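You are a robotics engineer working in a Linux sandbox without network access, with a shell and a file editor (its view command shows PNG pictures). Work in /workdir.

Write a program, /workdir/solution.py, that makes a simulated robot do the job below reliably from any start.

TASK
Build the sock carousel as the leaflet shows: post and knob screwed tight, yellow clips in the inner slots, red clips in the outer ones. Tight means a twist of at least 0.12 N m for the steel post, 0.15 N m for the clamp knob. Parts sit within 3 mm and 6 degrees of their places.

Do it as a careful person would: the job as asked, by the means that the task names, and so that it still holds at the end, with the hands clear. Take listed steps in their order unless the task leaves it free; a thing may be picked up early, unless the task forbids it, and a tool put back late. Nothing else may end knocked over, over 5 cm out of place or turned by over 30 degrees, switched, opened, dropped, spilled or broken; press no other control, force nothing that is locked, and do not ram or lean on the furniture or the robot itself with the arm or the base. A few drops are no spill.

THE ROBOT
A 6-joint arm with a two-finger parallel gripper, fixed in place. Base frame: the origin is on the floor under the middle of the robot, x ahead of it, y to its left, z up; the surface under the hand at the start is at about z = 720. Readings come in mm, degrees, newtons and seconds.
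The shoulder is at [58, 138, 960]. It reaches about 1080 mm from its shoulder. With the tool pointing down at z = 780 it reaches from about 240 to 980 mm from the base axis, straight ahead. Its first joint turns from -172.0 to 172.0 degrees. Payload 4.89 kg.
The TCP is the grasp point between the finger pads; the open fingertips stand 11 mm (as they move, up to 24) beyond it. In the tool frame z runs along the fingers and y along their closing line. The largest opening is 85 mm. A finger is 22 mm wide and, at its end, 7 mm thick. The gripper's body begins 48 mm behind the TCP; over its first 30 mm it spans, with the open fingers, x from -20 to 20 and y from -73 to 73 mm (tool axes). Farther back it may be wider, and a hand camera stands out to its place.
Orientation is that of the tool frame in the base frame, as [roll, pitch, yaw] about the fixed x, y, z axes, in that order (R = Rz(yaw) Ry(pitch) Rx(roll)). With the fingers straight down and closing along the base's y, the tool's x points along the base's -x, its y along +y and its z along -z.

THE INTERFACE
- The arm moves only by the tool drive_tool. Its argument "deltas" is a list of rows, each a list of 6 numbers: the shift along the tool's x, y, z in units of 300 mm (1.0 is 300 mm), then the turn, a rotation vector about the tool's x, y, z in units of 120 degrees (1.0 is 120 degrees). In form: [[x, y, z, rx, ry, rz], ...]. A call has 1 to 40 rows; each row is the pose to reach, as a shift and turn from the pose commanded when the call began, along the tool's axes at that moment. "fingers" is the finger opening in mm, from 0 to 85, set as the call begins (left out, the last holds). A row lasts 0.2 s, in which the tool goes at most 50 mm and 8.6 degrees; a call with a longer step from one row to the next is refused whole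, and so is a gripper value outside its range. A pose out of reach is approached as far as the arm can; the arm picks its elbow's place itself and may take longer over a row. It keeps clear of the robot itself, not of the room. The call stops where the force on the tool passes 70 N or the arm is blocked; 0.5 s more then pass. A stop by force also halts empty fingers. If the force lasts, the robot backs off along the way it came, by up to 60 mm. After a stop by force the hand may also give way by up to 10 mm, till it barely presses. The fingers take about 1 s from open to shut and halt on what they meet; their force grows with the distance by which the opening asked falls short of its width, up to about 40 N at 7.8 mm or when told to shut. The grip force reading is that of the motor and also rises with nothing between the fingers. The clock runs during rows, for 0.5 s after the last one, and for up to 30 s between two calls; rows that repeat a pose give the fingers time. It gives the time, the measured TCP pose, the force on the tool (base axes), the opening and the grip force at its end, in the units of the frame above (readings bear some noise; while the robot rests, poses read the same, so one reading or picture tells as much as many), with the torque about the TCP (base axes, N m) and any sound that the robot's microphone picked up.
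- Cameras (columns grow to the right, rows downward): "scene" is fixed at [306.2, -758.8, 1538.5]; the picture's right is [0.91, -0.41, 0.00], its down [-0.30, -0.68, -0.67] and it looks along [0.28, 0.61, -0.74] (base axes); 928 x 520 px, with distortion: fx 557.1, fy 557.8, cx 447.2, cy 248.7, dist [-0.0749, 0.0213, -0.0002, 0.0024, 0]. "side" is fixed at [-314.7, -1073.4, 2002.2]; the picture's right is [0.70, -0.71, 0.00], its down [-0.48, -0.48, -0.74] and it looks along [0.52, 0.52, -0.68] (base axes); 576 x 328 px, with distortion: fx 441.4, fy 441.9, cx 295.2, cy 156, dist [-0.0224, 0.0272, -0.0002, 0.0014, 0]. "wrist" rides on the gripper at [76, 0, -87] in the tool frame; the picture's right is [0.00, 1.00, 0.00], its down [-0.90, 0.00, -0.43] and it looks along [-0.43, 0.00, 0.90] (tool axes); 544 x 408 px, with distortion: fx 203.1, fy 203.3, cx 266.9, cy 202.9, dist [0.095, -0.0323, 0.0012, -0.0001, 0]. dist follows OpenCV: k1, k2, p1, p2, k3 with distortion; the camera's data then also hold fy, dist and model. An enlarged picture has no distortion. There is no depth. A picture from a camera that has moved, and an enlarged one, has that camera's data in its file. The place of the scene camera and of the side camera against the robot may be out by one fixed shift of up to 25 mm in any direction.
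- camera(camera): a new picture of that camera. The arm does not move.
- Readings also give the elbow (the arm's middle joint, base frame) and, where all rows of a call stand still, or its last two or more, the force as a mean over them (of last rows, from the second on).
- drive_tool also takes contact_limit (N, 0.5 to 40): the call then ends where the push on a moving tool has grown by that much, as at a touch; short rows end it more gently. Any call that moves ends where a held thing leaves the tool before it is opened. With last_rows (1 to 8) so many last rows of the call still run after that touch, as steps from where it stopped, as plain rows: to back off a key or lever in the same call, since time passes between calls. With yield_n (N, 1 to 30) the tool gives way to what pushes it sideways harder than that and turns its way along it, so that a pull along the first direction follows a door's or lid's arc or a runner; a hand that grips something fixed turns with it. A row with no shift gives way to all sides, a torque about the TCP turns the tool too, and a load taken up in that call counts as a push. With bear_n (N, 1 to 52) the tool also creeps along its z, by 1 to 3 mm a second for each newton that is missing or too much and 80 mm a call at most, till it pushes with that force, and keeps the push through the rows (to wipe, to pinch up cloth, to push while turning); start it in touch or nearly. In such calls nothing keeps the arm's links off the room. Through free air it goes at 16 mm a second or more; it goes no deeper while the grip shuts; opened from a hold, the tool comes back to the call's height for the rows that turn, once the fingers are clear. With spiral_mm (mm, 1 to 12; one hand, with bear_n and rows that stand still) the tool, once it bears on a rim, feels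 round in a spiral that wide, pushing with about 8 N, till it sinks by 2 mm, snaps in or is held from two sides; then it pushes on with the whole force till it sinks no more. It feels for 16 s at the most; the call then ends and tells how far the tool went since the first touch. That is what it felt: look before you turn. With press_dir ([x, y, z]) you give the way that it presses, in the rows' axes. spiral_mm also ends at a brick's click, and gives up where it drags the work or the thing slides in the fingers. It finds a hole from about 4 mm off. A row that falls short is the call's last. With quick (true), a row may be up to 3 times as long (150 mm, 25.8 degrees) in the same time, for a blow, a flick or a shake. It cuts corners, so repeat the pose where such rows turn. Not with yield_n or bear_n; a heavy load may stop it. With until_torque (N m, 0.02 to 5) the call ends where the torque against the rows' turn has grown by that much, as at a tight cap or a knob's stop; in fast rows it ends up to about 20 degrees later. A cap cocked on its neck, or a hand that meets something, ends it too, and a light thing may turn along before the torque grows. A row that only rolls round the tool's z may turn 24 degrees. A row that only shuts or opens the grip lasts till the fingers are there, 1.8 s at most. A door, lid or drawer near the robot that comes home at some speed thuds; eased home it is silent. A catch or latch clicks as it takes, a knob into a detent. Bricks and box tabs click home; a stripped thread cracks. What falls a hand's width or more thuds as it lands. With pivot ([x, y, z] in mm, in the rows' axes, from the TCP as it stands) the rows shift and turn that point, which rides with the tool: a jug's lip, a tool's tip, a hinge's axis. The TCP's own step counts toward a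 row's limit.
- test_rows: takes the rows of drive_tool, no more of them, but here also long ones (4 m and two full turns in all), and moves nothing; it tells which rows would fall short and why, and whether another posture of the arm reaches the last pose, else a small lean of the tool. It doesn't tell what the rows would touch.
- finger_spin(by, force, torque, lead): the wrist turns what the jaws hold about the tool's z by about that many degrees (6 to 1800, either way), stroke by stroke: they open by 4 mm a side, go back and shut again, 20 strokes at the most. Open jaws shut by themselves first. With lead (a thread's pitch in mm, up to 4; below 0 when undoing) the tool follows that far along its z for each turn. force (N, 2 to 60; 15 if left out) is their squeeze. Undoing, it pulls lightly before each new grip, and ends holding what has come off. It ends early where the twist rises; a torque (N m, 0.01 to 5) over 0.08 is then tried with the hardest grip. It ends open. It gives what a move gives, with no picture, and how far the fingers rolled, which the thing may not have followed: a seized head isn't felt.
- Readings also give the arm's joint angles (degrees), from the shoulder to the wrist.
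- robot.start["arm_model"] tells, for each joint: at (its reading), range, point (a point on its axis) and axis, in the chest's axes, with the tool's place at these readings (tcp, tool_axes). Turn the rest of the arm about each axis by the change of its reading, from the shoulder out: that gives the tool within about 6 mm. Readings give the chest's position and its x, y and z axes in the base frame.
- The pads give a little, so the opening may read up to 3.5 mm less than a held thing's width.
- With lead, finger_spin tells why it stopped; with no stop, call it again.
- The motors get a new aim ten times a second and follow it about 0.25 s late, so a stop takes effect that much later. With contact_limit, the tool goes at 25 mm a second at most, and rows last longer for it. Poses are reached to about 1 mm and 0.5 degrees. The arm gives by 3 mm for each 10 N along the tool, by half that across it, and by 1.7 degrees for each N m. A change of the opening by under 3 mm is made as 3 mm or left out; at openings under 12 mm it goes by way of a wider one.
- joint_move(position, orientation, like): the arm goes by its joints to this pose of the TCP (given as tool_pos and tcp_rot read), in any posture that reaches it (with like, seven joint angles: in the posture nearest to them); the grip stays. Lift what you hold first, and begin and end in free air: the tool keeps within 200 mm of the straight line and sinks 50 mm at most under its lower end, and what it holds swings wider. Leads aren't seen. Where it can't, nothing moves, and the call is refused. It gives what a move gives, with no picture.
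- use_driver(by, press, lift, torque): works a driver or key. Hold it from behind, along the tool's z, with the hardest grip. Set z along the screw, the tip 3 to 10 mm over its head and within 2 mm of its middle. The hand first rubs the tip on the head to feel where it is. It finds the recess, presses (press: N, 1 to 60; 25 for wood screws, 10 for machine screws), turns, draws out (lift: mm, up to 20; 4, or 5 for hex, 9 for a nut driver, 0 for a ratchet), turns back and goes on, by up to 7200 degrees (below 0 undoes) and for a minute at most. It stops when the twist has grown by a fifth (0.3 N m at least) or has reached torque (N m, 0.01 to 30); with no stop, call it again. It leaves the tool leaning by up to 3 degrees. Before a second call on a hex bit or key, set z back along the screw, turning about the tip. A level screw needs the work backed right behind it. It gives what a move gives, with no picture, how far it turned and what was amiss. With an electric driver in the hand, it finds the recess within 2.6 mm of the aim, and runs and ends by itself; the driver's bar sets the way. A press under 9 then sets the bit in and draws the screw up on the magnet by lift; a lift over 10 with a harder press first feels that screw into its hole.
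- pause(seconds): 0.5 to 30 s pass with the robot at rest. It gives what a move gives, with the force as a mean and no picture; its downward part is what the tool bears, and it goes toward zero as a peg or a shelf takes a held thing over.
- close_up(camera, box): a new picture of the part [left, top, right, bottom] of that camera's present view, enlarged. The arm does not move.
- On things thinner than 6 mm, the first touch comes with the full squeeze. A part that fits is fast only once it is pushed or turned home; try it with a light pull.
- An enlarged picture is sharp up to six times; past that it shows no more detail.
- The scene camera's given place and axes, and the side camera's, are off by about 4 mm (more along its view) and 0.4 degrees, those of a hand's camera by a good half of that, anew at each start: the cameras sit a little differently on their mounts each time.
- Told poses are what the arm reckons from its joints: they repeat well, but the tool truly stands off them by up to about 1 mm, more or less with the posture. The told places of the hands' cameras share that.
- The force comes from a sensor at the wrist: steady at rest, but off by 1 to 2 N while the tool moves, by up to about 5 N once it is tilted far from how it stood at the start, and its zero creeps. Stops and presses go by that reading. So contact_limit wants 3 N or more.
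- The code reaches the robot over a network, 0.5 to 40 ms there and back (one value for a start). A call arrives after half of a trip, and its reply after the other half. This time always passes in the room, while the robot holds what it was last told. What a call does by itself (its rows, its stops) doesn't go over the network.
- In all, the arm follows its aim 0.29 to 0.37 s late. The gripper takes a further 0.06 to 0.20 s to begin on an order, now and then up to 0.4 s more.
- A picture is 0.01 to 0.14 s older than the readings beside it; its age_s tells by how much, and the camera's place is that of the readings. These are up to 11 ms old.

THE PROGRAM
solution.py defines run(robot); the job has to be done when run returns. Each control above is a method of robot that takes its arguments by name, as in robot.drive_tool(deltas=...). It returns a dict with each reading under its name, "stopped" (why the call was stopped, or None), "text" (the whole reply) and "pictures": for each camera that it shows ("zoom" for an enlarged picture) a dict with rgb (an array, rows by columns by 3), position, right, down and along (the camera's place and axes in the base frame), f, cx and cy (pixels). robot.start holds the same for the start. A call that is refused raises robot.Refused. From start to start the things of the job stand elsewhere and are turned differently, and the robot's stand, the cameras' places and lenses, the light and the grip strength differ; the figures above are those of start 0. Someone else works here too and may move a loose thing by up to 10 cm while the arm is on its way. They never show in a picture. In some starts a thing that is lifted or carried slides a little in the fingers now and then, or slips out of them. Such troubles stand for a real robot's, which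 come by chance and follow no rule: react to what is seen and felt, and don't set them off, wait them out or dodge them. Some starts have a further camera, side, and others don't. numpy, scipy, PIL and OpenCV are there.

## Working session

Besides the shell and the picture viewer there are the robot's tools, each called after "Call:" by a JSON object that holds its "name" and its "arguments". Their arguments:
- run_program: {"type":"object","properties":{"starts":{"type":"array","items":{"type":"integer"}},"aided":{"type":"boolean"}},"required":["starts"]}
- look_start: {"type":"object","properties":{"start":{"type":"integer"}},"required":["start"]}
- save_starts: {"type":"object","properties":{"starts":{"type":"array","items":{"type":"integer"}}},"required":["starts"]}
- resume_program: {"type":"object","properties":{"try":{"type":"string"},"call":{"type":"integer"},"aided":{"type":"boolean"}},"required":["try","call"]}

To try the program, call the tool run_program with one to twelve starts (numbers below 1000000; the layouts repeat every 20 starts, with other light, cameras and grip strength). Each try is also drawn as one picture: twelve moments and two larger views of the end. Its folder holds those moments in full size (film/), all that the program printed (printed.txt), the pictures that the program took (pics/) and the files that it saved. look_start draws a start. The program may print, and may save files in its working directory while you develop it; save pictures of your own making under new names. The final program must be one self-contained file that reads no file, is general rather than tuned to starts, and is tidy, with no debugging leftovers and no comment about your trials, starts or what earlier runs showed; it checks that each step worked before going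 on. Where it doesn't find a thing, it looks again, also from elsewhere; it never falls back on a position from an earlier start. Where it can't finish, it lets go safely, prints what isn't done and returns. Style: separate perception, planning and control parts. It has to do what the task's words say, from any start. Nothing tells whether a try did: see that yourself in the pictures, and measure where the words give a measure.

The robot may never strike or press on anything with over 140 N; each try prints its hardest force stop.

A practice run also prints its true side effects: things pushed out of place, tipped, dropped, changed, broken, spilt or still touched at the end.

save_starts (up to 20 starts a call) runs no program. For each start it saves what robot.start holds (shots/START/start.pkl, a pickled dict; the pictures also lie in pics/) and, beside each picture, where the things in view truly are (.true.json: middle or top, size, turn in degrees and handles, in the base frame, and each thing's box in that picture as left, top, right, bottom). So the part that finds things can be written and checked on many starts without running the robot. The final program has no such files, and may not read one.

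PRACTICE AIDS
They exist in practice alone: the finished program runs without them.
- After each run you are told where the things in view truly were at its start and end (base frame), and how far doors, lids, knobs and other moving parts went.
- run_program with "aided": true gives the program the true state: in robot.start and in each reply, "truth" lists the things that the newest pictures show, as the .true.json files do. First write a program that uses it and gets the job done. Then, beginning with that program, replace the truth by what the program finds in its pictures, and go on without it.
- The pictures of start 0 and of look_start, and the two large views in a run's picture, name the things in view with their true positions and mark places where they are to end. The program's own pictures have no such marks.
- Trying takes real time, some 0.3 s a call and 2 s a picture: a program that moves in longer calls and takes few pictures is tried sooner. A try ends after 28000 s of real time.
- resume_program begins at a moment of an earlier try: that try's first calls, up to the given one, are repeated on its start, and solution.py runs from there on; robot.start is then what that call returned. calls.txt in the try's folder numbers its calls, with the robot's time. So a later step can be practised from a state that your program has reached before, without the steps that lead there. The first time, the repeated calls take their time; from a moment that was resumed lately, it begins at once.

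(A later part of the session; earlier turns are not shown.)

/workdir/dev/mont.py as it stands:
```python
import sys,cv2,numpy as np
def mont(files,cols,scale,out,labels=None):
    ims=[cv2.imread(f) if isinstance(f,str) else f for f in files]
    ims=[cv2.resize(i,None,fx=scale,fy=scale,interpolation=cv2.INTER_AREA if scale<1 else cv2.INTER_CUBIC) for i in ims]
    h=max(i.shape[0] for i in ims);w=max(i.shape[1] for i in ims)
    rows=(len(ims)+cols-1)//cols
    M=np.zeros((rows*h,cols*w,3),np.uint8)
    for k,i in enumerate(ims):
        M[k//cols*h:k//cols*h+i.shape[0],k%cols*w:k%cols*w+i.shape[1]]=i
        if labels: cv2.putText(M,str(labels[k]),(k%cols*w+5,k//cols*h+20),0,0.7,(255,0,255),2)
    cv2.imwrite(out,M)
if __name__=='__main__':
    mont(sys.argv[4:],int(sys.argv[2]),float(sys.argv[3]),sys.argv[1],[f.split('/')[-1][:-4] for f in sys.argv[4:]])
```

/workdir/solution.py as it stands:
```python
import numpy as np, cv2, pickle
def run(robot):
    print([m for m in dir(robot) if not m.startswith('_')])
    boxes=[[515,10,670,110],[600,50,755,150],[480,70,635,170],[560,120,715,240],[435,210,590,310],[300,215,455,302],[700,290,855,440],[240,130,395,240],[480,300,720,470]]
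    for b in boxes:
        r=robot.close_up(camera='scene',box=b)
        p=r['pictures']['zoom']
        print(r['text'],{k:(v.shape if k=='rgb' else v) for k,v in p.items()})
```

View /workdir/dev/m1.png

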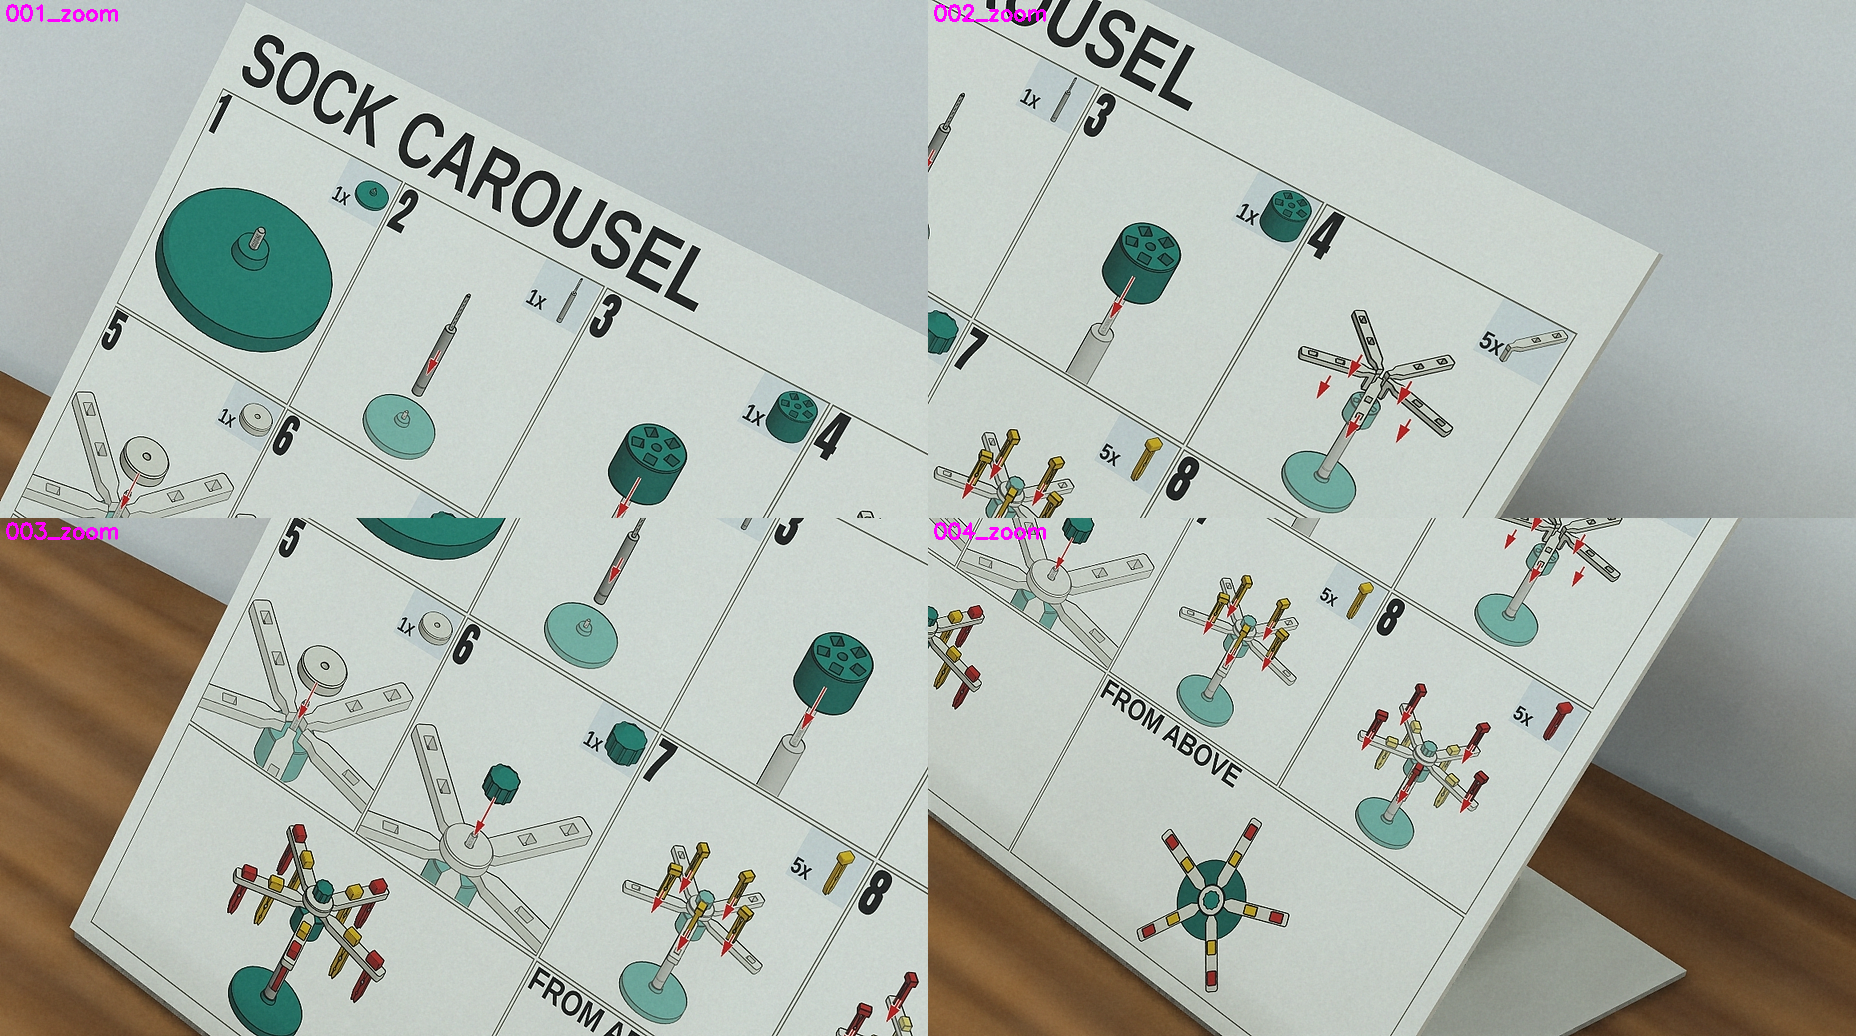

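View /workdir/dev/m2.png

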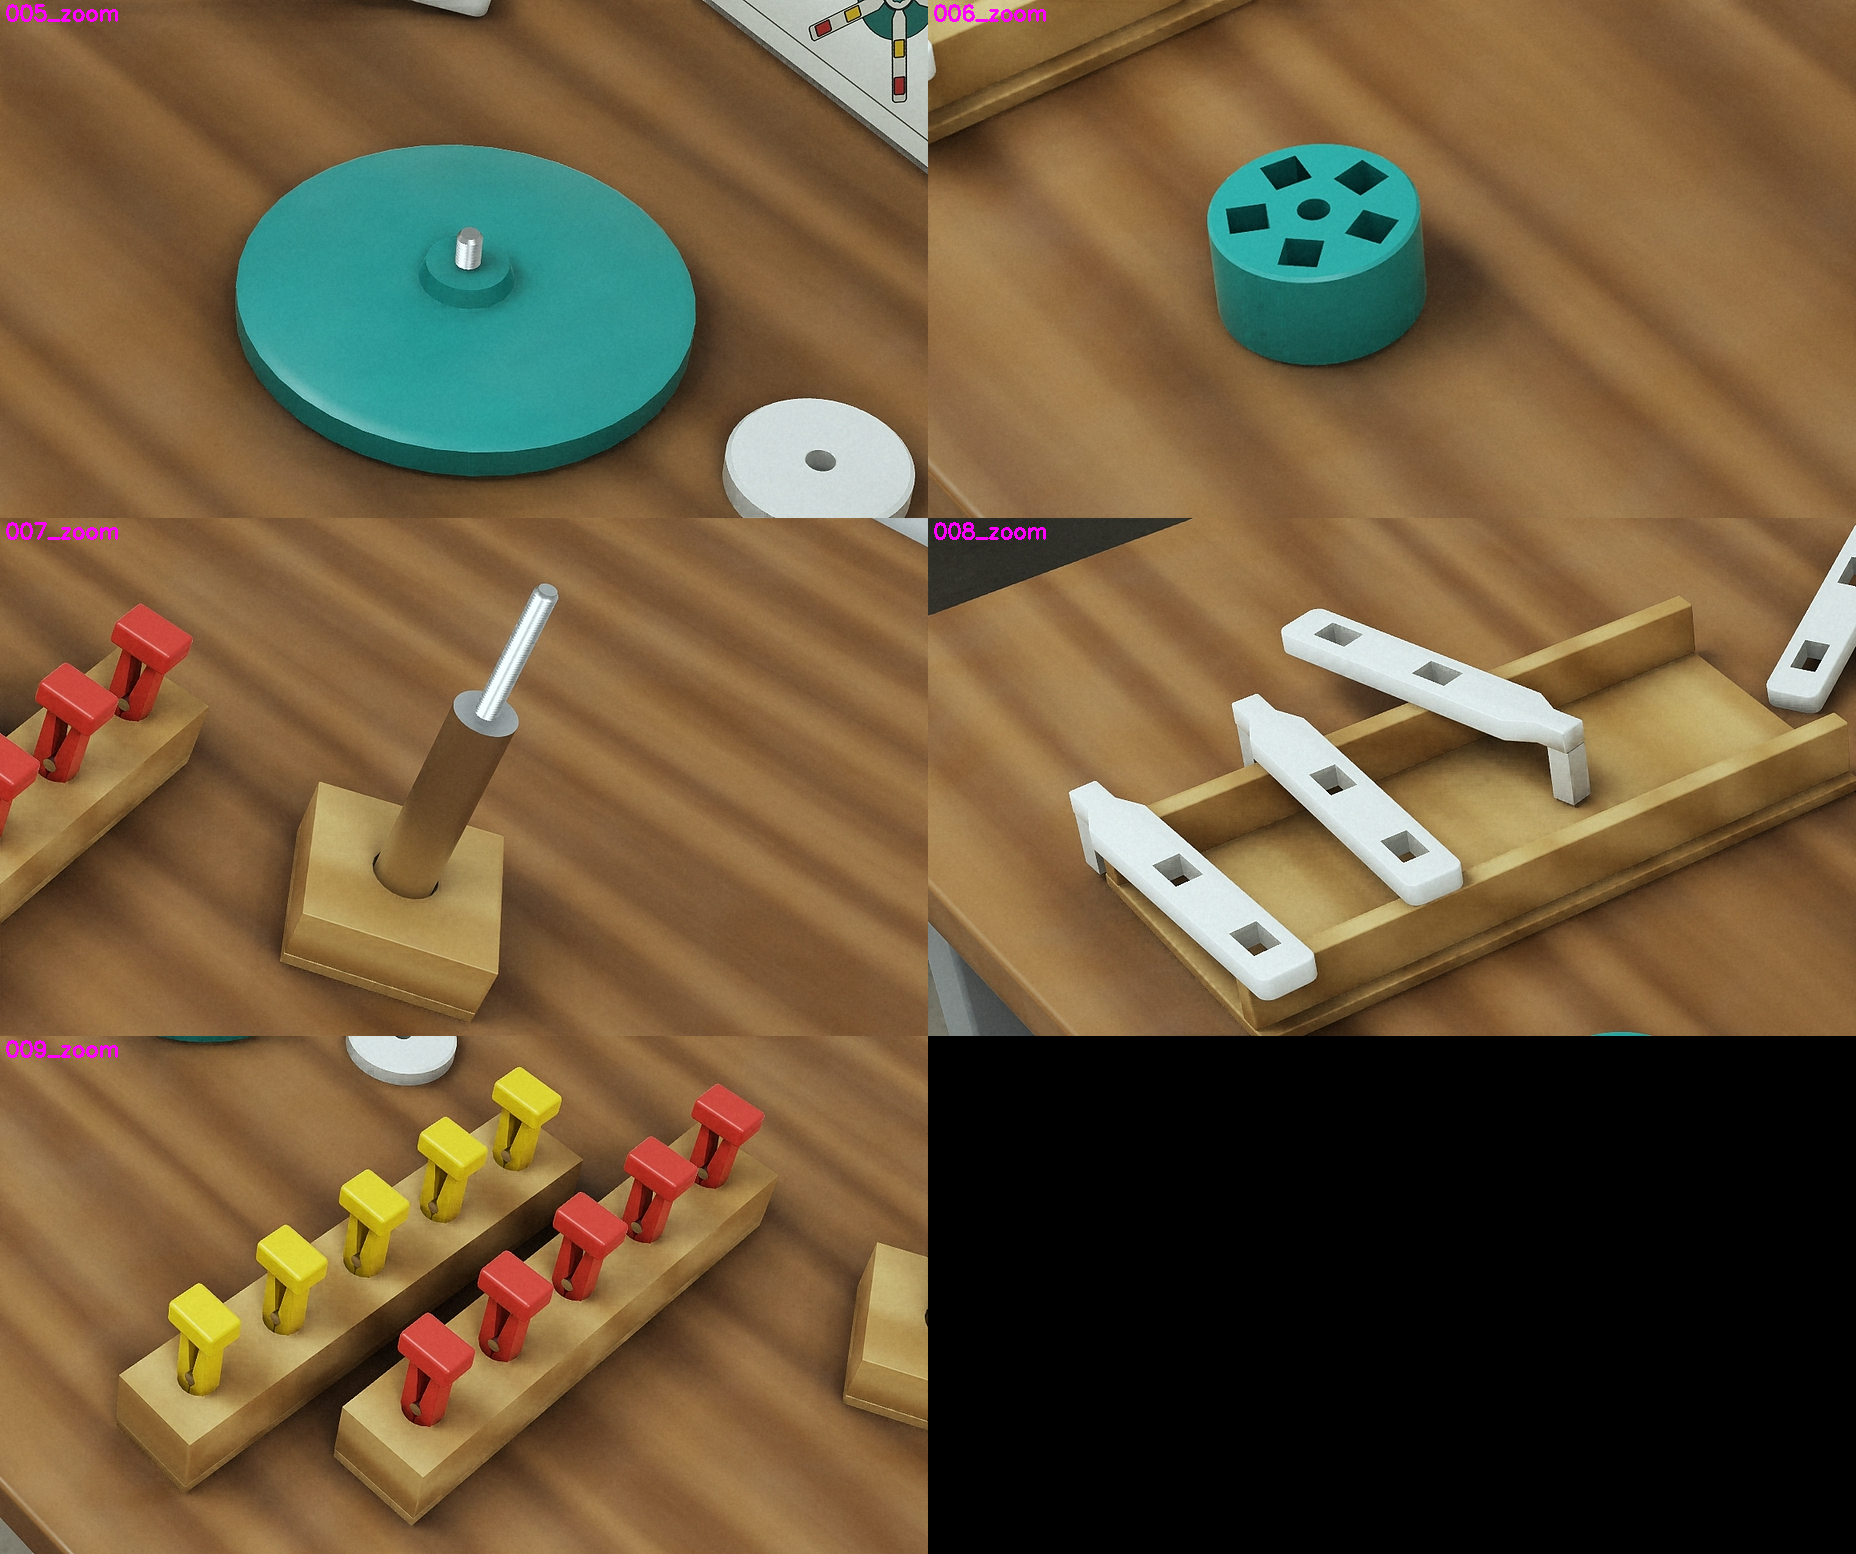

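```bash
cd /workdir; python3 -c "
import json,numpy as np
for i in range(20):
  T={}
  for c in ['scene','wrist','side']:
    for t in json.load(open('shots/%d/pics/000_%s.true.json'%(i,c)))['things']:
      T[(t['name'],tuple(t['centre']))]=t
  s='%2d '%i
  for t in T.values():
    n=t['name']; c=t['centre']
    if 'clip' in n: continue
    s+='%s(%d,%d r%d'%({'carousel foot':'F','pocketed hub':'H','white carousel arm':'A','round hub cover':'C'}.get(n,n),c[0],c[1],np.hypot(*c[:2]))+(' y%d t%d'%(t['yaw'],t['tilt']) if 'arm' in n else '')+') '
  s+=' Yr%d-%d'%tuple(f([np.hypot(*t['centre'][:2]) for t in T.values() if 'clip' in t['name']]) for f in (min,max))
  print(s)
"; python3 -c "
import pickle
for i in [1,4,10]:
    s=pickle.load(open(f'/workdir/shots/{i}/start.pkl','rb')); print(s['arm_model']['range'])"
```

```text
 0 F(673,-218 r707) H(440,-103 r451) A(385,173 r422 y72 t10) A(481,233 r534 y-69 t16) A(740,27 r740 y95 t10) A(615,39 r616 y17 t10) A(586,303 r659 y108 t14) C(421,17 r421)  Yr601-766
 1 F(861,-129 r870) H(701,-94 r707) A(628,335 r711 y80 t13) A(674,175 r696 y-118 t1) A(797,21 r797 y-177 t10) A(770,186 r792 y-108 t0) A(1021,114 r1027 y-156 t10) C(607,-309 r681)  Yr735-938
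 2 F(623,-214 r658) H(472,-125 r488) A(431,194 r472 y-47 t162) A(829,114 r836 y117 t10) A(723,-45 r724 y-104 t10) A(594,240 r640 y120 t21) A(598,-33 r598 y-42 t10) C(791,-243 r827)  Yr548-755
 3 F(680,-99 r687) H(590,61 r593) A(462,203 r504 y76 t10) A(566,314 r647 y102 t2) A(680,328 r754 y77 t18) A(761,113 r769 y167 t10) A(759,317 r822 y118 t20) C(695,-247 r737)  Yr631-813
 4 F(758,-163 r775) H(577,103 r586) A(563,9 r563 y2 t10) A(741,6 r741 y-10 t10) A(764,279 r813 y-82 t0) A(539,274 r604 y69 t2) A(870,127 r879 y85 t10) C(608,-209 r642)  Yr662-837
 5 F(907,-211 r931) H(725,-2 r725) A(677,151 r693 y-80 t0) A(730,160 r747 y-80 t0) A(934,-21 r934 y-162 t10) A(823,209 r849 y-96 t17) A(989,218 r1012 y47 t10) C(986,-359 r1049)  Yr690-875
 6 F(888,-176 r905) H(770,-330 r837) A(589,108 r598 y66 t2) A(675,191 r701 y-103 t3) A(771,224 r802 y-76 t2) A(923,27 r923 y102 t10) A(891,195 r912 y-67 t10) C(618,-97 r625)  Yr776-947
 7 F(691,-170 r711) H(711,-30 r711) A(589,36 r590 y-93 t20) A(468,114 r481 y-87 t0) A(389,58 r393 y126 t20) A(510,-84 r516 y-68 t10) A(771,202 r797 y-53 t10) C(685,-375 r780)  Yr530-765
 8 F(704,-154 r720) H(652,21 r652) A(565,271 r626 y112 t1) A(451,188 r488 y-97 t10) A(671,257 r718 y-101 t14) A(786,49 r787 y-29 t10) A(837,230 r868 y-78 t10) C(533,9 r533)  Yr549-748
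 9 F(764,-248 r803) H(577,-113 r587) A(771,-32 r771 y15 t10) A(580,-8 r580 y159 t10) A(894,2 r894 y-91 t10) A(592,284 r656 y-72 t10) A(832,204 r856 y179 t180) C(546,-403 r678)  Yr746-930
10 F(750,-122 r759) H(587,-103 r595) A(509,376 r632 y-80 t10) A(630,291 r693 y116 t19) A(794,79 r797 y-27 t10) A(584,57 r586 y162 t10) A(881,171 r897 y-167 t10) C(433,-215 r483)  Yr558-728
11 F(889,-157 r902) H(612,-161 r632) A(616,129 r629 y51 t2) A(729,134 r741 y-99 t0) A(963,95 r967 y-13 t13) A(733,-224 r766 y130 t10) A(660,-35 r660 y169 t10) C(850,-311 r905)  Yr759-963
12 F(664,-207 r695) H(584,45 r585) A(811,242 r846 y95 t10) A(570,262 r627 y-74 t0) A(752,-36 r752 y48 t10) A(659,154 r676 y-76 t20) A(725,325 r794 y110 t16) C(812,-330 r876)  Yr616-797
13 F(683,-144 r698) H(821,-239 r855) A(562,86 r568 y-75 t10) A(634,63 r637 y98 t10) A(789,172 r807 y-96 t0) A(971,114 r977 y-5 t13) A(937,248 r969 y59 t14) C(819,20 r819)  Yr722-953
14 F(814,-178 r833) H(635,-197 r664) A(460,159 r486 y-74 t10) A(600,46 r601 y176 t10) A(789,25 r789 y-129 t10) A(601,195 r631 y-93 t14) A(784,244 r821 y106 t10) C(504,-531 r732)  Yr649-820
15 F(849,-219 r876) H(784,21 r784) A(477,100 r487 y-75 t10) A(806,207 r832 y-169 t176) A(615,-4 r615 y82 t10) A(789,-90 r794 y-161 t10) A(535,275 r601 y105 t13) C(694,-248 r736)  Yr646-814
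16 F(609,-51 r611) H(436,-5 r436) A(365,236 r434 y88 t10) A(743,229 r777 y1 t12) A(509,190 r543 y-69 t1) A(598,203 r631 y73 t0) A(664,72 r667 y-178 t10) C(715,-177 r736)  Yr540-711
17 F(726,-104 r733) H(550,63 r553) A(799,68 r801 y-49 t10) A(564,271 r625 y-92 t0) A(489,257 r552 y-88 t0) A(634,314 r707 y106 t2) A(829,286 r876 y-149 t10) C(757,-224 r789)  Yr605-783
18 F(854,-86 r858) H(673,-75 r677) A(547,131 r562 y-88 t10) A(640,194 r668 y135 t2) A(992,226 r1017 y138 t10) A(770,235 r805 y64 t20) A(979,60 r980 y178 t10) C(709,-219 r742)  Yr774-959
19 F(703,-36 r703) H(535,-24 r535) A(492,142 r512 y45 t3) A(769,123 r778 y-8 t10) A(582,210 r618 y69 t0) A(652,244 r696 y-91 t0) A(801,322 r863 y106 t10) C(536,-244 r588)  Yr660-865
[[-170.0, 170.0], [-95.0, 112.0], [0.0, 0.0], [2.0, 164.0], [-66.0, 273.0], [-170.0, 170.0], [-175.0, 175.0]]
[[-170.0, 170.0], [-95.0, 112.0], [0.0, 0.0], [2.0, 164.0], [-66.0, 273.0], [-170.0, 170.0], [-175.0, 175.0]]
[[-170.0, 170.0], [-95.0, 112.0], [0.0, 0.0], [2.0, 164.0], [-66.0, 273.0], [-170.0, 170.0], [-175.0, 175.0]]
```

```bash
cd /workdir; python3 -c "
import sys,json,cv2; sys.path.insert(0,'dev')
from mont import mont
ims=[];L=[]
for i in [2,9,15,3,7,13]:
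  im=cv2.imread(f'shots/{i}/pics/000_scene.png')
  T=[t for t in json.load(open(f'shots/{i}/pics/000_scene.true.json'))['things'] if 'arm' in t['name']]
  t=max(T,key=lambda t:t['tilt']); print(i,t)
  b=t['box']; cx=(b[0]+b[2])//2; cy=(b[1]+b[3])//2
  ims.append(im[max(cy-70,0):cy+70,cx-100:cx+100]);L.append(i)
mont(ims,3,2.5,'dev/m1.png',L)
"
```

```text
2 {'name': 'white carousel arm', 'centre': [431.0, 194.0, 753.0], 'size': [151.0, 24.0, 36.0], 'yaw': -47.0, 'tilt': 162, 'foot_top_z': [718.0, 787.0], 'box': [190, 210, 270, 233]}
9 {'name': 'white carousel arm', 'centre': [832.0, 204.0, 738.0], 'size': [151.0, 24.0, 36.0], 'yaw': 179.0, 'tilt': 180, 'foot_top_z': [720.0, 756.0], 'box': [431, 157, 492, 176]}
15 {'name': 'white carousel arm', 'centre': [806.0, 207.0, 743.0], 'size': [151.0, 24.0, 36.0], 'yaw': -169.0, 'tilt': 176, 'foot_top_z': [720.0, 765.0], 'box': [503, 136, 578, 164]}
3 {'name': 'white carousel arm', 'centre': [759.0, 317.0, 736.0], 'size': [151.0, 24.0, 36.0], 'yaw': 118.0, 'tilt': 20, 'foot_top_z': [695.0, 778.0], 'box': [304, 149, 367, 168]}
7 {'name': 'white carousel arm', 'centre': [589.0, 36.0, 738.0], 'size': [151.0, 24.0, 36.0], 'yaw': -93.0, 'tilt': 20, 'foot_top_z': [695.0, 781.0], 'box': [421, 116, 468, 186]}
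13 {'name': 'white carousel arm', 'centre': [937.0, 248.0, 730.0], 'size': [151.0, 24.0, 36.0], 'yaw': 59.0, 'tilt': 14, 'foot_top_z': [695.0, 766.0], 'box': [404, 103, 416, 144]}
```

View /workdir/dev/m1.png

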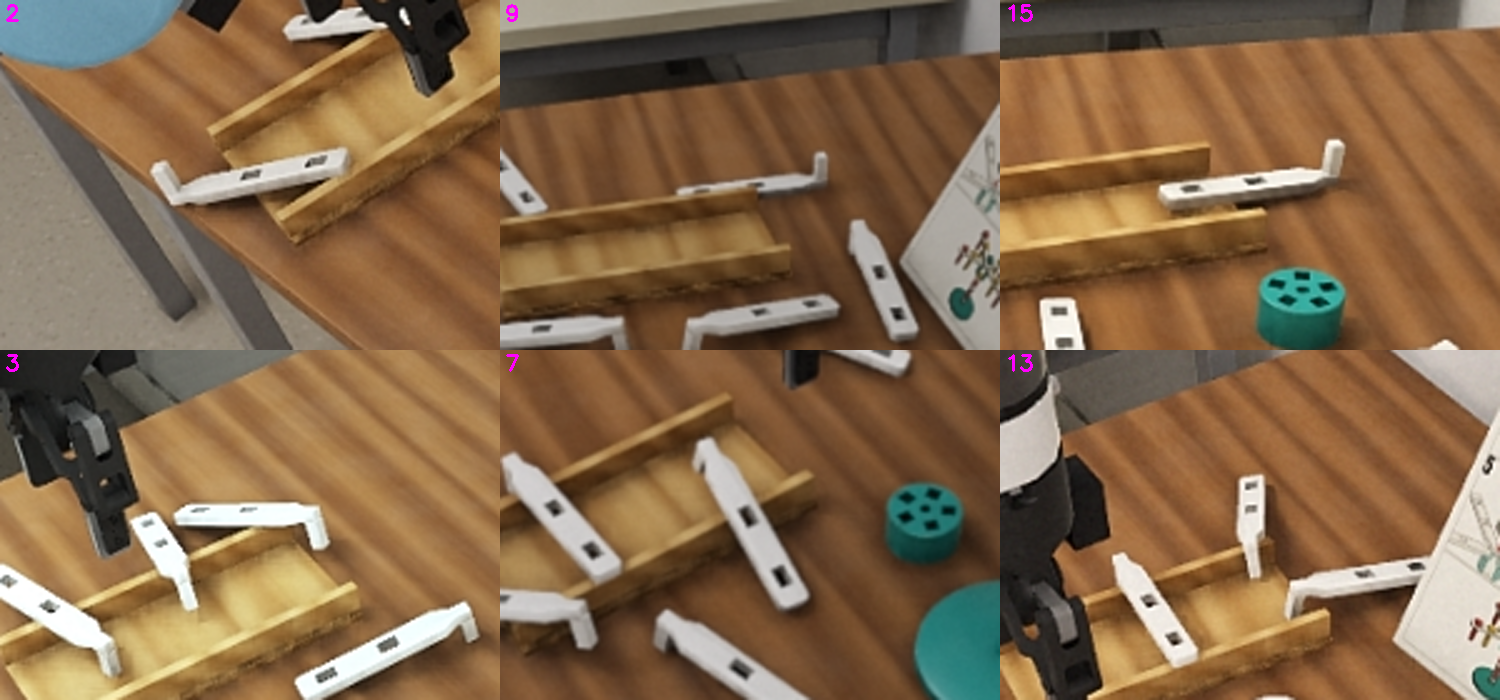

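```bash
cd /workdir; mkdir -p exp; cat > exp/base.py <<'E'
import numpy as np, cv2, pickle, time, json
from scipy.spatial.transform import Rotation as Rot
np.set_printoptions(precision=2,suppress=True,linewidth=200)
def rv(v): return Rot.from_rotvec(np.asarray(v,float),degrees=True).as_matrix()
def lg(R): return Rot.from_matrix(R).as_rotvec(degrees=True)
def down(yaw): return rv([0,0,yaw])@np.diag([-1.,1,-1])
class H:
    def __init__(s,robot):
        s.r=robot; s.take(robot.start); s.n=0
    def take(s,r):
        s.last=r
        if 'tool_pos' in r:
            s.p=np.array(r['tool_pos'],float); s.R=Rot.from_euler('xyz',r['tcp_rot'],degrees=True).as_matrix()
        return r
    def go(s,p,R=None,step=45,astep=8,hold=0,show=True,**kw):
        R=s.R if R is None else R
        while True:
            d=s.R.T@(np.array(p,float)-s.p); w=lg(s.R.T@R)
            n=max(1,int(np.ceil(max(np.linalg.norm(d)/step,np.linalg.norm(w)/astep))))
            rows=[list(np.r_[d/300,w/120]*(k+1)/n) for k in range(min(n,40-hold))]
            rows+=[rows[-1]]*hold
            t=time.time()
            r=s.take(s.r.drive_tool(deltas=[[float(x) for x in q] for q in rows],**kw))
            if show: print('go',np.array(p,float),'err',s.p-p,lg(s.R@R.T),'F',r['ft_force'],'T',r['torque'],'gap',r['finger_gap'],r['finger_force'],'t',r['time_s'],r['stopped'],list(r.get('pictures',{})),'real %.1f'%(time.time()-t))
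            if n<=40-hold or r['stopped']: return r
    def zoom(s,P,mag,cam='wrist'):
        # P world point
        if cam=='wrist':
            c=s.r.start['pictures']['wrist']
            q=s.R.T@(np.array(P,float)-s.p)-np.array([76,0,-87.])
            x=q[1];y=q@[-.902,0,-.4315];z=q@[-.4315,0,.902]
            W,Hh=544,408
        else:
            c=s.r.start['pictures'][cam]; q=np.array(P,float)-c['position']
            x,y,z=q@c['right'],q@c['down'],q@c['along']; Hh,W=c['rgb'].shape[:2]
        u=c['cx']+c['f']*x/z; v=c['cy']+c['f']*y/z
        w,h=W/mag/2,Hh/mag/2
        u=np.clip(u,w,W-w);v=np.clip(v,h,Hh-h)
        t=time.time()
        r=s.r.close_up(camera=cam,box=[int(u-w),int(v-h),int(u+w),int(v+h)])
        print('zoom',cam,r['text'],r['pictures']['zoom']['rgb'].shape,'real %.1f'%(time.time()-t))
        return r['pictures']['zoom']
    def look(s,P,dist,yaw,mag,tilt=0,**kw):
        # camera optical axis (shifted up by 12 deg) through P
        R=down(yaw)@rv([0,tilt,0])
        a=np.radians(15)
        ray=np.array([-np.sin(a),0,np.cos(a)])
        p=np.array(P,float)-R@(np.array([76,0,-87.])+ray*dist)
        s.go(p,R,hold=1,**kw)
        return s.zoom(P,mag)
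E
cat exp/base.py > solution.py; cat >> solution.py <<'E'
def run(robot):
    h=H(robot)
    print(robot.start['truth'][:1])
    r=h.go(h.p+[30,0,0]); print(r['text']); print(r.keys())
    r=h.go(h.p); r=h.go(h.p+[0,0.5,0]); r=h.go(h.p+[0,0,1.5])
    t=time.time(); r=robot.camera(camera='wrist'); print(r['text'],r.keys(),time.time()-t)
    for yaw in [0,90,-90]:
        h.look([550,63,752],200,yaw,4)
    for yaw in [0,90,-90]:
        h.look([799,68,735],230,yaw,2.2)
    for yaw in [-90,0,90]:
        h.look([726,-104,740],230,yaw,2.2)
    r=robot.test_rows(deltas=[[-1,0,0,0,0,0],[-2,0,0,0,0,0]]); print(r)
    for g in [85,50,24,0]:
        h.go(h.p,hold=6,fingers=g)
        robot.close_up(camera='wrist',box=[130,150,410,360])
        h.zoom(h.p,6,'scene')
E
```

```text
(no output)
```

Call:
{"name": "run_program", "arguments": {"starts": [17], "aided": true}}

```text
start 17: the program ran to its end; ended at 43 s after 36 calls; force stops 0; side effects: none; picture: runs/003_start17/film.png
truly, at the start (base frame, mm): carousel foot middle [726.0, -104.0, 738.0], turned -177.0 degrees; pocketed hub middle [550.0, 63.0, 736.0], turned 63.0 degrees; white carousel arm middle [799.0, 68.0, 726.0], turned -49.0 degrees; white carousel arm middle [564.0, 271.0, 742.0], turned -92.0 degrees; white carousel arm middle [489.0, 257.0, 742.0], turned -88.0 degrees; white carousel arm middle [634.0, 314.0, 742.0], turned 106.0 degrees; white carousel arm middle [829.0, 286.0, 726.0], turned -149.0 degrees; round hub cover middle [757.0, -224.0, 725.0], turned 176.0 degrees; yellow sock clip middle [512.0, -323.0, 764.0], turned -91.0 degrees; yellow sock clip middle [562.0, -324.0, 764.0], turned -91.0 degrees; yellow sock clip middle [612.0, -325.0, 764.0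], turned -91.0 degrees; yellow sock clip middle [662.0, -326.0, 764.0], turned -91.0 degrees; yellow sock clip middle [712.0, -328.0, 764.0], turned -91.0 degrees; red sock clip middle [573.0, -394.0, 764.0], turned -90.0 degrees; red sock clip middle [623.0, -393.0, 764.0], turned -90.0 degrees; red sock clip middle [673.0, -393.0, 764.0], turned -90.0 degrees
truly, at the end (base frame, mm): carousel foot middle [726.0, -104.0, 738.0], turned -177.0 degrees; pocketed hub middle [550.0, 63.0, 736.0], turned 63.0 degrees; white carousel arm middle [799.0, 68.0, 726.0], turned -49.0 degrees; white carousel arm middle [564.0, 271.0, 742.0], turned -92.0 degrees; white carousel arm middle [489.0, 257.0, 742.0], turned -88.0 degrees; white carousel arm middle [634.0, 314.0, 742.0], turned 106.0 degrees; white carousel arm middle [829.0, 286.0, 726.0], turned -149.0 degrees; round hub cover middle [757.0, -224.0, 725.0], turned 176.0 degrees; yellow sock clip middle [512.0, -323.0, 764.0], turned -91.0 degrees; yellow sock clip middle [562.0, -324.0, 764.0], turned -91.0 degrees; yellow sock clip middle [612.0, -325.0, 764.0], turned -91.0 degrees; yellow sock clip middle [662.0, -326.0, 764.0], turned -91.0 degrees; yellow sock clip middle [712.0, -328.0, 764.0], turned -91.0 degrees; red sock clip middle [573.0, -394.0, 764.0], turned -90.0 degrees; red sock clip middle [623.0, -393.0, 764.0], turned -90.0 degrees; red sock clip middle [673.0, -393.0, 764.0], turned -90.0 degrees
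op_z': [724.0, 760.0]}, {'name': 'white carousel arm', 'centre': [634.0, 314.0, 742.0], 'size': [151.0, 24.0, 36.0], 'yaw': 106.0, 'tilt': 2, 'foot_top_z': [722.0, 762.0]}, {'name': 'white carousel arm', 'centre': [829.0, 286.0, 726.0], 'size': [151.0, 24.0, 36.0], 'yaw': -149.0, 'tilt': 10, 'foot_top_z': [694.0, 757.0]}, {'name': 'round hub cover', 'centre': [757.0, -224.0, 725.0], 'size': [56.0, 56.0, 10.0], 'yaw': 176.0, 'tilt': 0, 'foot_top_z': [720.0, 730.0]}, {'name': 'yellow sock clip', 'centre': [512.0, -323.0, 764.0], 'size': [26.0, 18.0, 76.0], 'yaw': -91.0, 'tilt': 0, 'foot_top_z': [726.0, 802.0]}, {'name': 'yellow sock clip', 'centre': [562.0, -324.0, 764.0], 'size': [26.0, 18.0, 76.0], 'yaw': -91.0, 'tilt': 0, 'foot_top_z': [726.0, 802.0]}, {'name': 'yellow sock clip', 'centre': [612.0, -325.0, 764.0], 'size': [26.0, 18.0, 76.0], 'yaw': -91.0, 'tilt': 0, 'foot_top_z': [726.0, 802.0]}, {'name': 'yellow sock clip', 'centre': [662.0, -326.0, 764.0], 'size': [26.0, 18.0, 76.0], 'yaw': -91.0, 'tilt': 0, 'foot_top_z': [726.0, 802.0]}, {'name': 'yellow sock clip', 'centre': [712.0, -328.0, 764.0], 'size': [26.0, 18.0, 76.0], 'yaw': -91.0, 'tilt': 0, 'foot_top_z': [726.0, 802.0]}, {'name': 'red sock clip', 'centre': [573.0, -394.0, 764.0], 'size': [26.0, 18.0, 76.0], 'yaw': -90.0, 'tilt': 0, 'foot_top_z': [726.0, 802.0]}, {'name': 'red sock clip', 'centre': [623.0, -393.0, 764.0], 'size': [26.0, 18.0, 76.0], 'yaw': -90.0, 'tilt': 0, 'foot_top_z': [726.0, 802.0]}, {'name': 'red sock clip', 'centre': [673.0, -393.0, 764.0], 'size': [26.0, 18.0, 76.0], 'yaw': -90.0, 'tilt': 0, 'foot_top_z': [726.0, 802.0]}], 'pictures': {}}
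go [726.1 -87.6 875.7] err [-0.1 -0.1 -0.1] [ 0.   0.  -0.1] F [0.2, -0.4, -0.2] T [0.07, 0.02, 0.01] gap 85.1 0.1 t 35.0 None [] real 1.5
zoom scene 5.94 times; it has an f, cx and cy of its own (518, 928, 3) real 0.7
go [726.  -87.7 875.6] err [0.1 0.  0. ] [0.  0.  0.5] F [0.4, -0.3, -0.5] T [0.04, 0.04, 0.02] gap 50.4 0.0 t 37.7 None [] real 2.1
zoom scene 5.94 times; it has an f, cx and cy of its own (518, 928, 3) real 0.6
go [726.1 -87.7 875.6] err [0. 0. 0.] [0. 0. 0.] F [0.2, -0.1, -0.4] T [0.02, 0.01, 0.01] gap 24.4 0.1 t 40.4 None [] real 2.3
zoom scene 5.94 times; it has an f, cx and cy of its own (518, 928, 3) real 0.7
go [726.1 -87.7 875.6] err [0. 0. 0.] [0. 0. 0.] F [0.4, -0.5, -0.9] T [0.08, 0.04, 0.01] gap 0.0 30.7 t 42.9 None [] real 2.5
zoom scene 5.94 times; it has an f, cx and cy of its own (518, 928, 3) real 0.7
```

```bash
cd /workdir; tail -n +2 runs/003_start17/printed.txt | cut -c1-330 | head -60; ls runs/003_start17/pics | grep png | tr '\n' ' '
```

```text
go [ 573.2  137.7 1034.2] err [ 0.   0.1 -0.2] [-0.1  0.1  0. ] F [0.7, -0.3, 0.0] T [0.03, 0.1, 0.0] gap 85.1 0.0 t 0.9 None [] real 0.8
time_s: 0.9
tool_pos: [573.2, 137.8, 1034.0]
tcp_rot: [-179.9, -0.1, 179.9]
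ft_force: [0.7, -0.3, 0.0]
torque: [0.03, 0.1, 0.0]
finger_gap: 85.1
finger_force: 0.0
joint angles: [0.5, 5.1, 0.0, 100.8, 105.8, 90.1, 0.6]
elbow: [98.1, 6.9, 1382.9]
joints allow a turn about the tool's z of: [170.0, -170.0]
chest position: [0.1, 0.1, 960.0]
chest axes: [[1.0, 0.0, 0.0], [0.0, 1.0, 0.0], [0.0, 0.0, 1.0]]
dict_keys(['stopped', 'text', 'time_s', 'tool_pos', 'tcp_rot', 'ft_force', 'torque', 'finger_gap', 'finger_force', 'joint angles', 'elbow', "joints allow a turn about the tool's z of", 'chest position', 'chest axes', 'truth', 'pictures'])
go [ 573.2  137.8 1034. ] err [-0.2 -0.1  0.1] [ 0.1 -0.1 -0. ] F [0.2, -0.4, 0.3] T [0.04, 0.05, 0.0] gap 85.1 0.0 t 1.8 None [] real 0.7
go [ 573.   138.2 1034.1] err [ 0.  -0.5  0. ] [0. 0. 0.] F [0.3, -0.2, 0.1] T [0.01, 0.05, 0.0] gap 85.1 0.0 t 2.6 None [] real 0.7
go [ 573.   137.7 1035.6] err [0.6 0.9 0.4] [0. 0. 0.] F [0.2, -0.2, -0.2] T [0.02, 0.02, -0.01] gap 85.1 0.1 t 3.5 None [] real 0.7
taken dict_keys(['stopped', 'text', 'taken', 'truth', 'pictures']) 0.4872136116027832
go [574.24  63.   858.19] err [-0.64 -0.4   0.01] [-0.   0.  -0.1] F [0.1, 0.4, -0.1] T [-0.05, 0.03, 0.0] gap 85.1 0.2 t 5.3 None [] real 1.5
zoom wrist 4.04 times; it has an f, cx and cy of its own (410, 544, 3) real 0.8
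go [550.    87.24 858.19] err [-0.1   0.06  0.01] [ 0.  -0.1  0. ] F [0.3, 0.1, -0.1] T [0.01, 0.03, 0.01] gap 85.1 0.1 t 8.6 None [] real 2.6
zoom wrist 4.04 times; it has an f, cx and cy of its own (410, 544, 3) real 0.4
go [550.    38.76 858.19] err [-0.5   0.34 -0.49] [-0.1  0.1 -0.1] F [0.2, 0.6, 0.1] T [-0.1, 0.05, 0.0] gap 85.1 0.1 t 14.1 None [] real 4.9
zoom wrist 4.04 times; it has an f, cx and cy of its own (410, 544, 3) real 0.8
go [815.47  68.   870.16] err [0.53 0.4  0.14] [-0.2 -0.   0.1] F [0.1, -0.3, 0.2] T [0.02, 0.03, 0.0] gap 85.1 0.1 t 17.4 None [] real 2.3
zoom wrist 2.26 times; it has an f, cx and cy of its own (410, 544, 3) real 0.4
go [799.    84.47 870.16] err [-0.1   0.13  0.34] [ 0.1 -0.1  0.1] F [0.7, -0.6, 0.2] T [0.07, 0.1, 0.02] gap 85.1 0.0 t 20.6 None [] real 2.6
zoom wrist 2.26 times; it has an f, cx and cy of its own (410, 544, 3) real 0.8
go [799.    51.53 870.16] err [ 0.5  19.37  0.14] [ -0.06   0.25 -99.5 ] F [0.2, 0.0, -0.2] T [-0.01, 0.04, 0.01] gap 85.1 0.0 t 23.5 None [] real 2.3
zoom wrist 2.25 times; it has an f, cx and cy of its own (410, 544, 3) real 0.4
go [ 726.   -120.47  875.16] err [ 73.5  191.47  -4.96] [ -0.06   0.25 -99.5 ] F [0.3, 0.1, -0.1] T [-0.02, 0.05, 0.0] gap 85.1 0.1 t 24.4 None [] real 0.6
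zoom wrist 2.26 times; it has an f, cx and cy of its own (410, 544, 3) real 0.4
go [ 742.47 -104.    875.16] err [-1.07 -0.2   0.64] [-0.2  0.  -0.2] F [0.1, 0.1, 0.3] T [-0.02, 0.02, 0.01] gap 85.1 0.1 t 29.6 None [] real 4.2
zoom wrist 2.26 times; it has an f, cx and cy of its own (410, 544, 3) real 0.7
go [726.   -87.53 875.16] err [ 0.1  -0.07  0.54] [-0.  -0.2 -0.1] F [0.2, -0.5, 0.0] T [0.08, 0.01, 0.01] gap 85.1 0.0 t 32.9 None [] real 2.9
zoom wrist 2.26 times; it has an f, cx and cy of its own (410, 544, 3) real 0.4
{'stopped': None, 'text': 'every row is in reach', 'every row is in reach': '', 'truth': [{'name': 'carousel foot', 'centre': [726.0, -104.0, 738.0], 'size': [144.0, 144.0, 36.0], 'yaw': -177.0, 'tilt': 0, 'foot_top_z': [720.0, 756.0]}, {'name': 'pocketed hub', 'centre': [550.0, 63.0, 736.0], 'size': [58.0, 58.0, 32.0], 'yaw': 6
go [726.1 -87.6 875.7] err [-0.1 -0.1 -0.1] [ 0.   0.  -0.1] F [0.2, -0.4, -0.2] T [0.07, 0.02, 0.01] gap 85.1 0.1 t 35.0 None [] real 1.5
zoom scene 5.94 times; it has an f, cx and cy of its own (518, 928, 3) real 0.7
go [726.  -87.7 875.6] err [0.1 0.  0. ] [0.  0.  0.5] F [0.4, -0.3, -0.5] T [0.04, 0.04, 0.02] gap 50.4 0.0 t 37.7 None [] real 2.1
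zoom scene 5.94 times; it has an f, cx and cy of its own (518, 928, 3) real 0.6
go [726.1 -87.7 875.6] err [0. 0. 0.] [0. 0. 0.] F [0.2, -0.1, -0.4] T [0.02, 0.01, 0.01] gap 24.4 0.1 t 40.4 None [] real 2.3
zoom scene 5.94 times; it has an f, cx and cy of its own (518, 928, 3) real 0.7
go [726.1 -87.7 875.6] err [0. 0. 0.] [0. 0. 0.] F [0.4, -0.5, -0.9] T [0.08, 0.04, 0.01] gap 0.0 30.7 t 42.9 None [] real 2.5
zoom scene 5.94 times; it has an f, cx and cy of its own (518, 928, 3) real 0.7
000_scene.png 000_side.png 000_wrist.png 005_wrist.png 008_zoom.png 010_zoom.png 013_zoom.png 015_zoom.png 018_zoom.png 020_zoom.png 022_zoom.png 025_zoom.png 027_zoom.png 031_zoom.png 032_zoom.png 034_zoom.png 035_zoom.png 038_zoom.png 039_zoom.png 041_zoom.png 042_zoom.png 
```

```bash
cd /workdir/runs/003_start17/pics; python3 /workdir/dev/mont.py /workdir/dev/m1.png 3 1 008_zoom.png 010_zoom.png 015_zoom.png 018_zoom.png 025_zoom.png 027_zoom.png 031_zoom.png 038_zoom.png 041_zoom.png; python3 -c "
import sys,cv2; sys.path.insert(0,'/workdir/dev')
from mont import mont
mont([cv2.imread(f'{k:03d}_zoom.png')[:,200:730] for k in (32,35,39,42)],4,0.8,'/workdir/dev/m2.png')"; cat 008_zoom.json; cat 005_wrist.json
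```

```text
{"position": [497.2, 62.9, 944.3], "right": [0.0009, 1.0, 0.0009], "down": [0.9027, -0.0013, 0.4302], "along": [0.4302, 0.0004, -0.9027], "f": 821.0, "cx": 271.6, "cy": 355.2, "age_s": 0.022}{"position": [496.9, 138.7, 1122.4], "right": [0.0009, 1.0, 0.0006], "down": [0.9025, -0.0011, 0.4305], "along": [0.4305, 0.0002, -0.9025], "f": 203.1, "cx": 266.9, "cy": 202.9, "fy": 203.3, "dist": [0.095, -0.0323, 0.0012, -0.0001, 0], "model": "radial", "age_s": 0.054}
```

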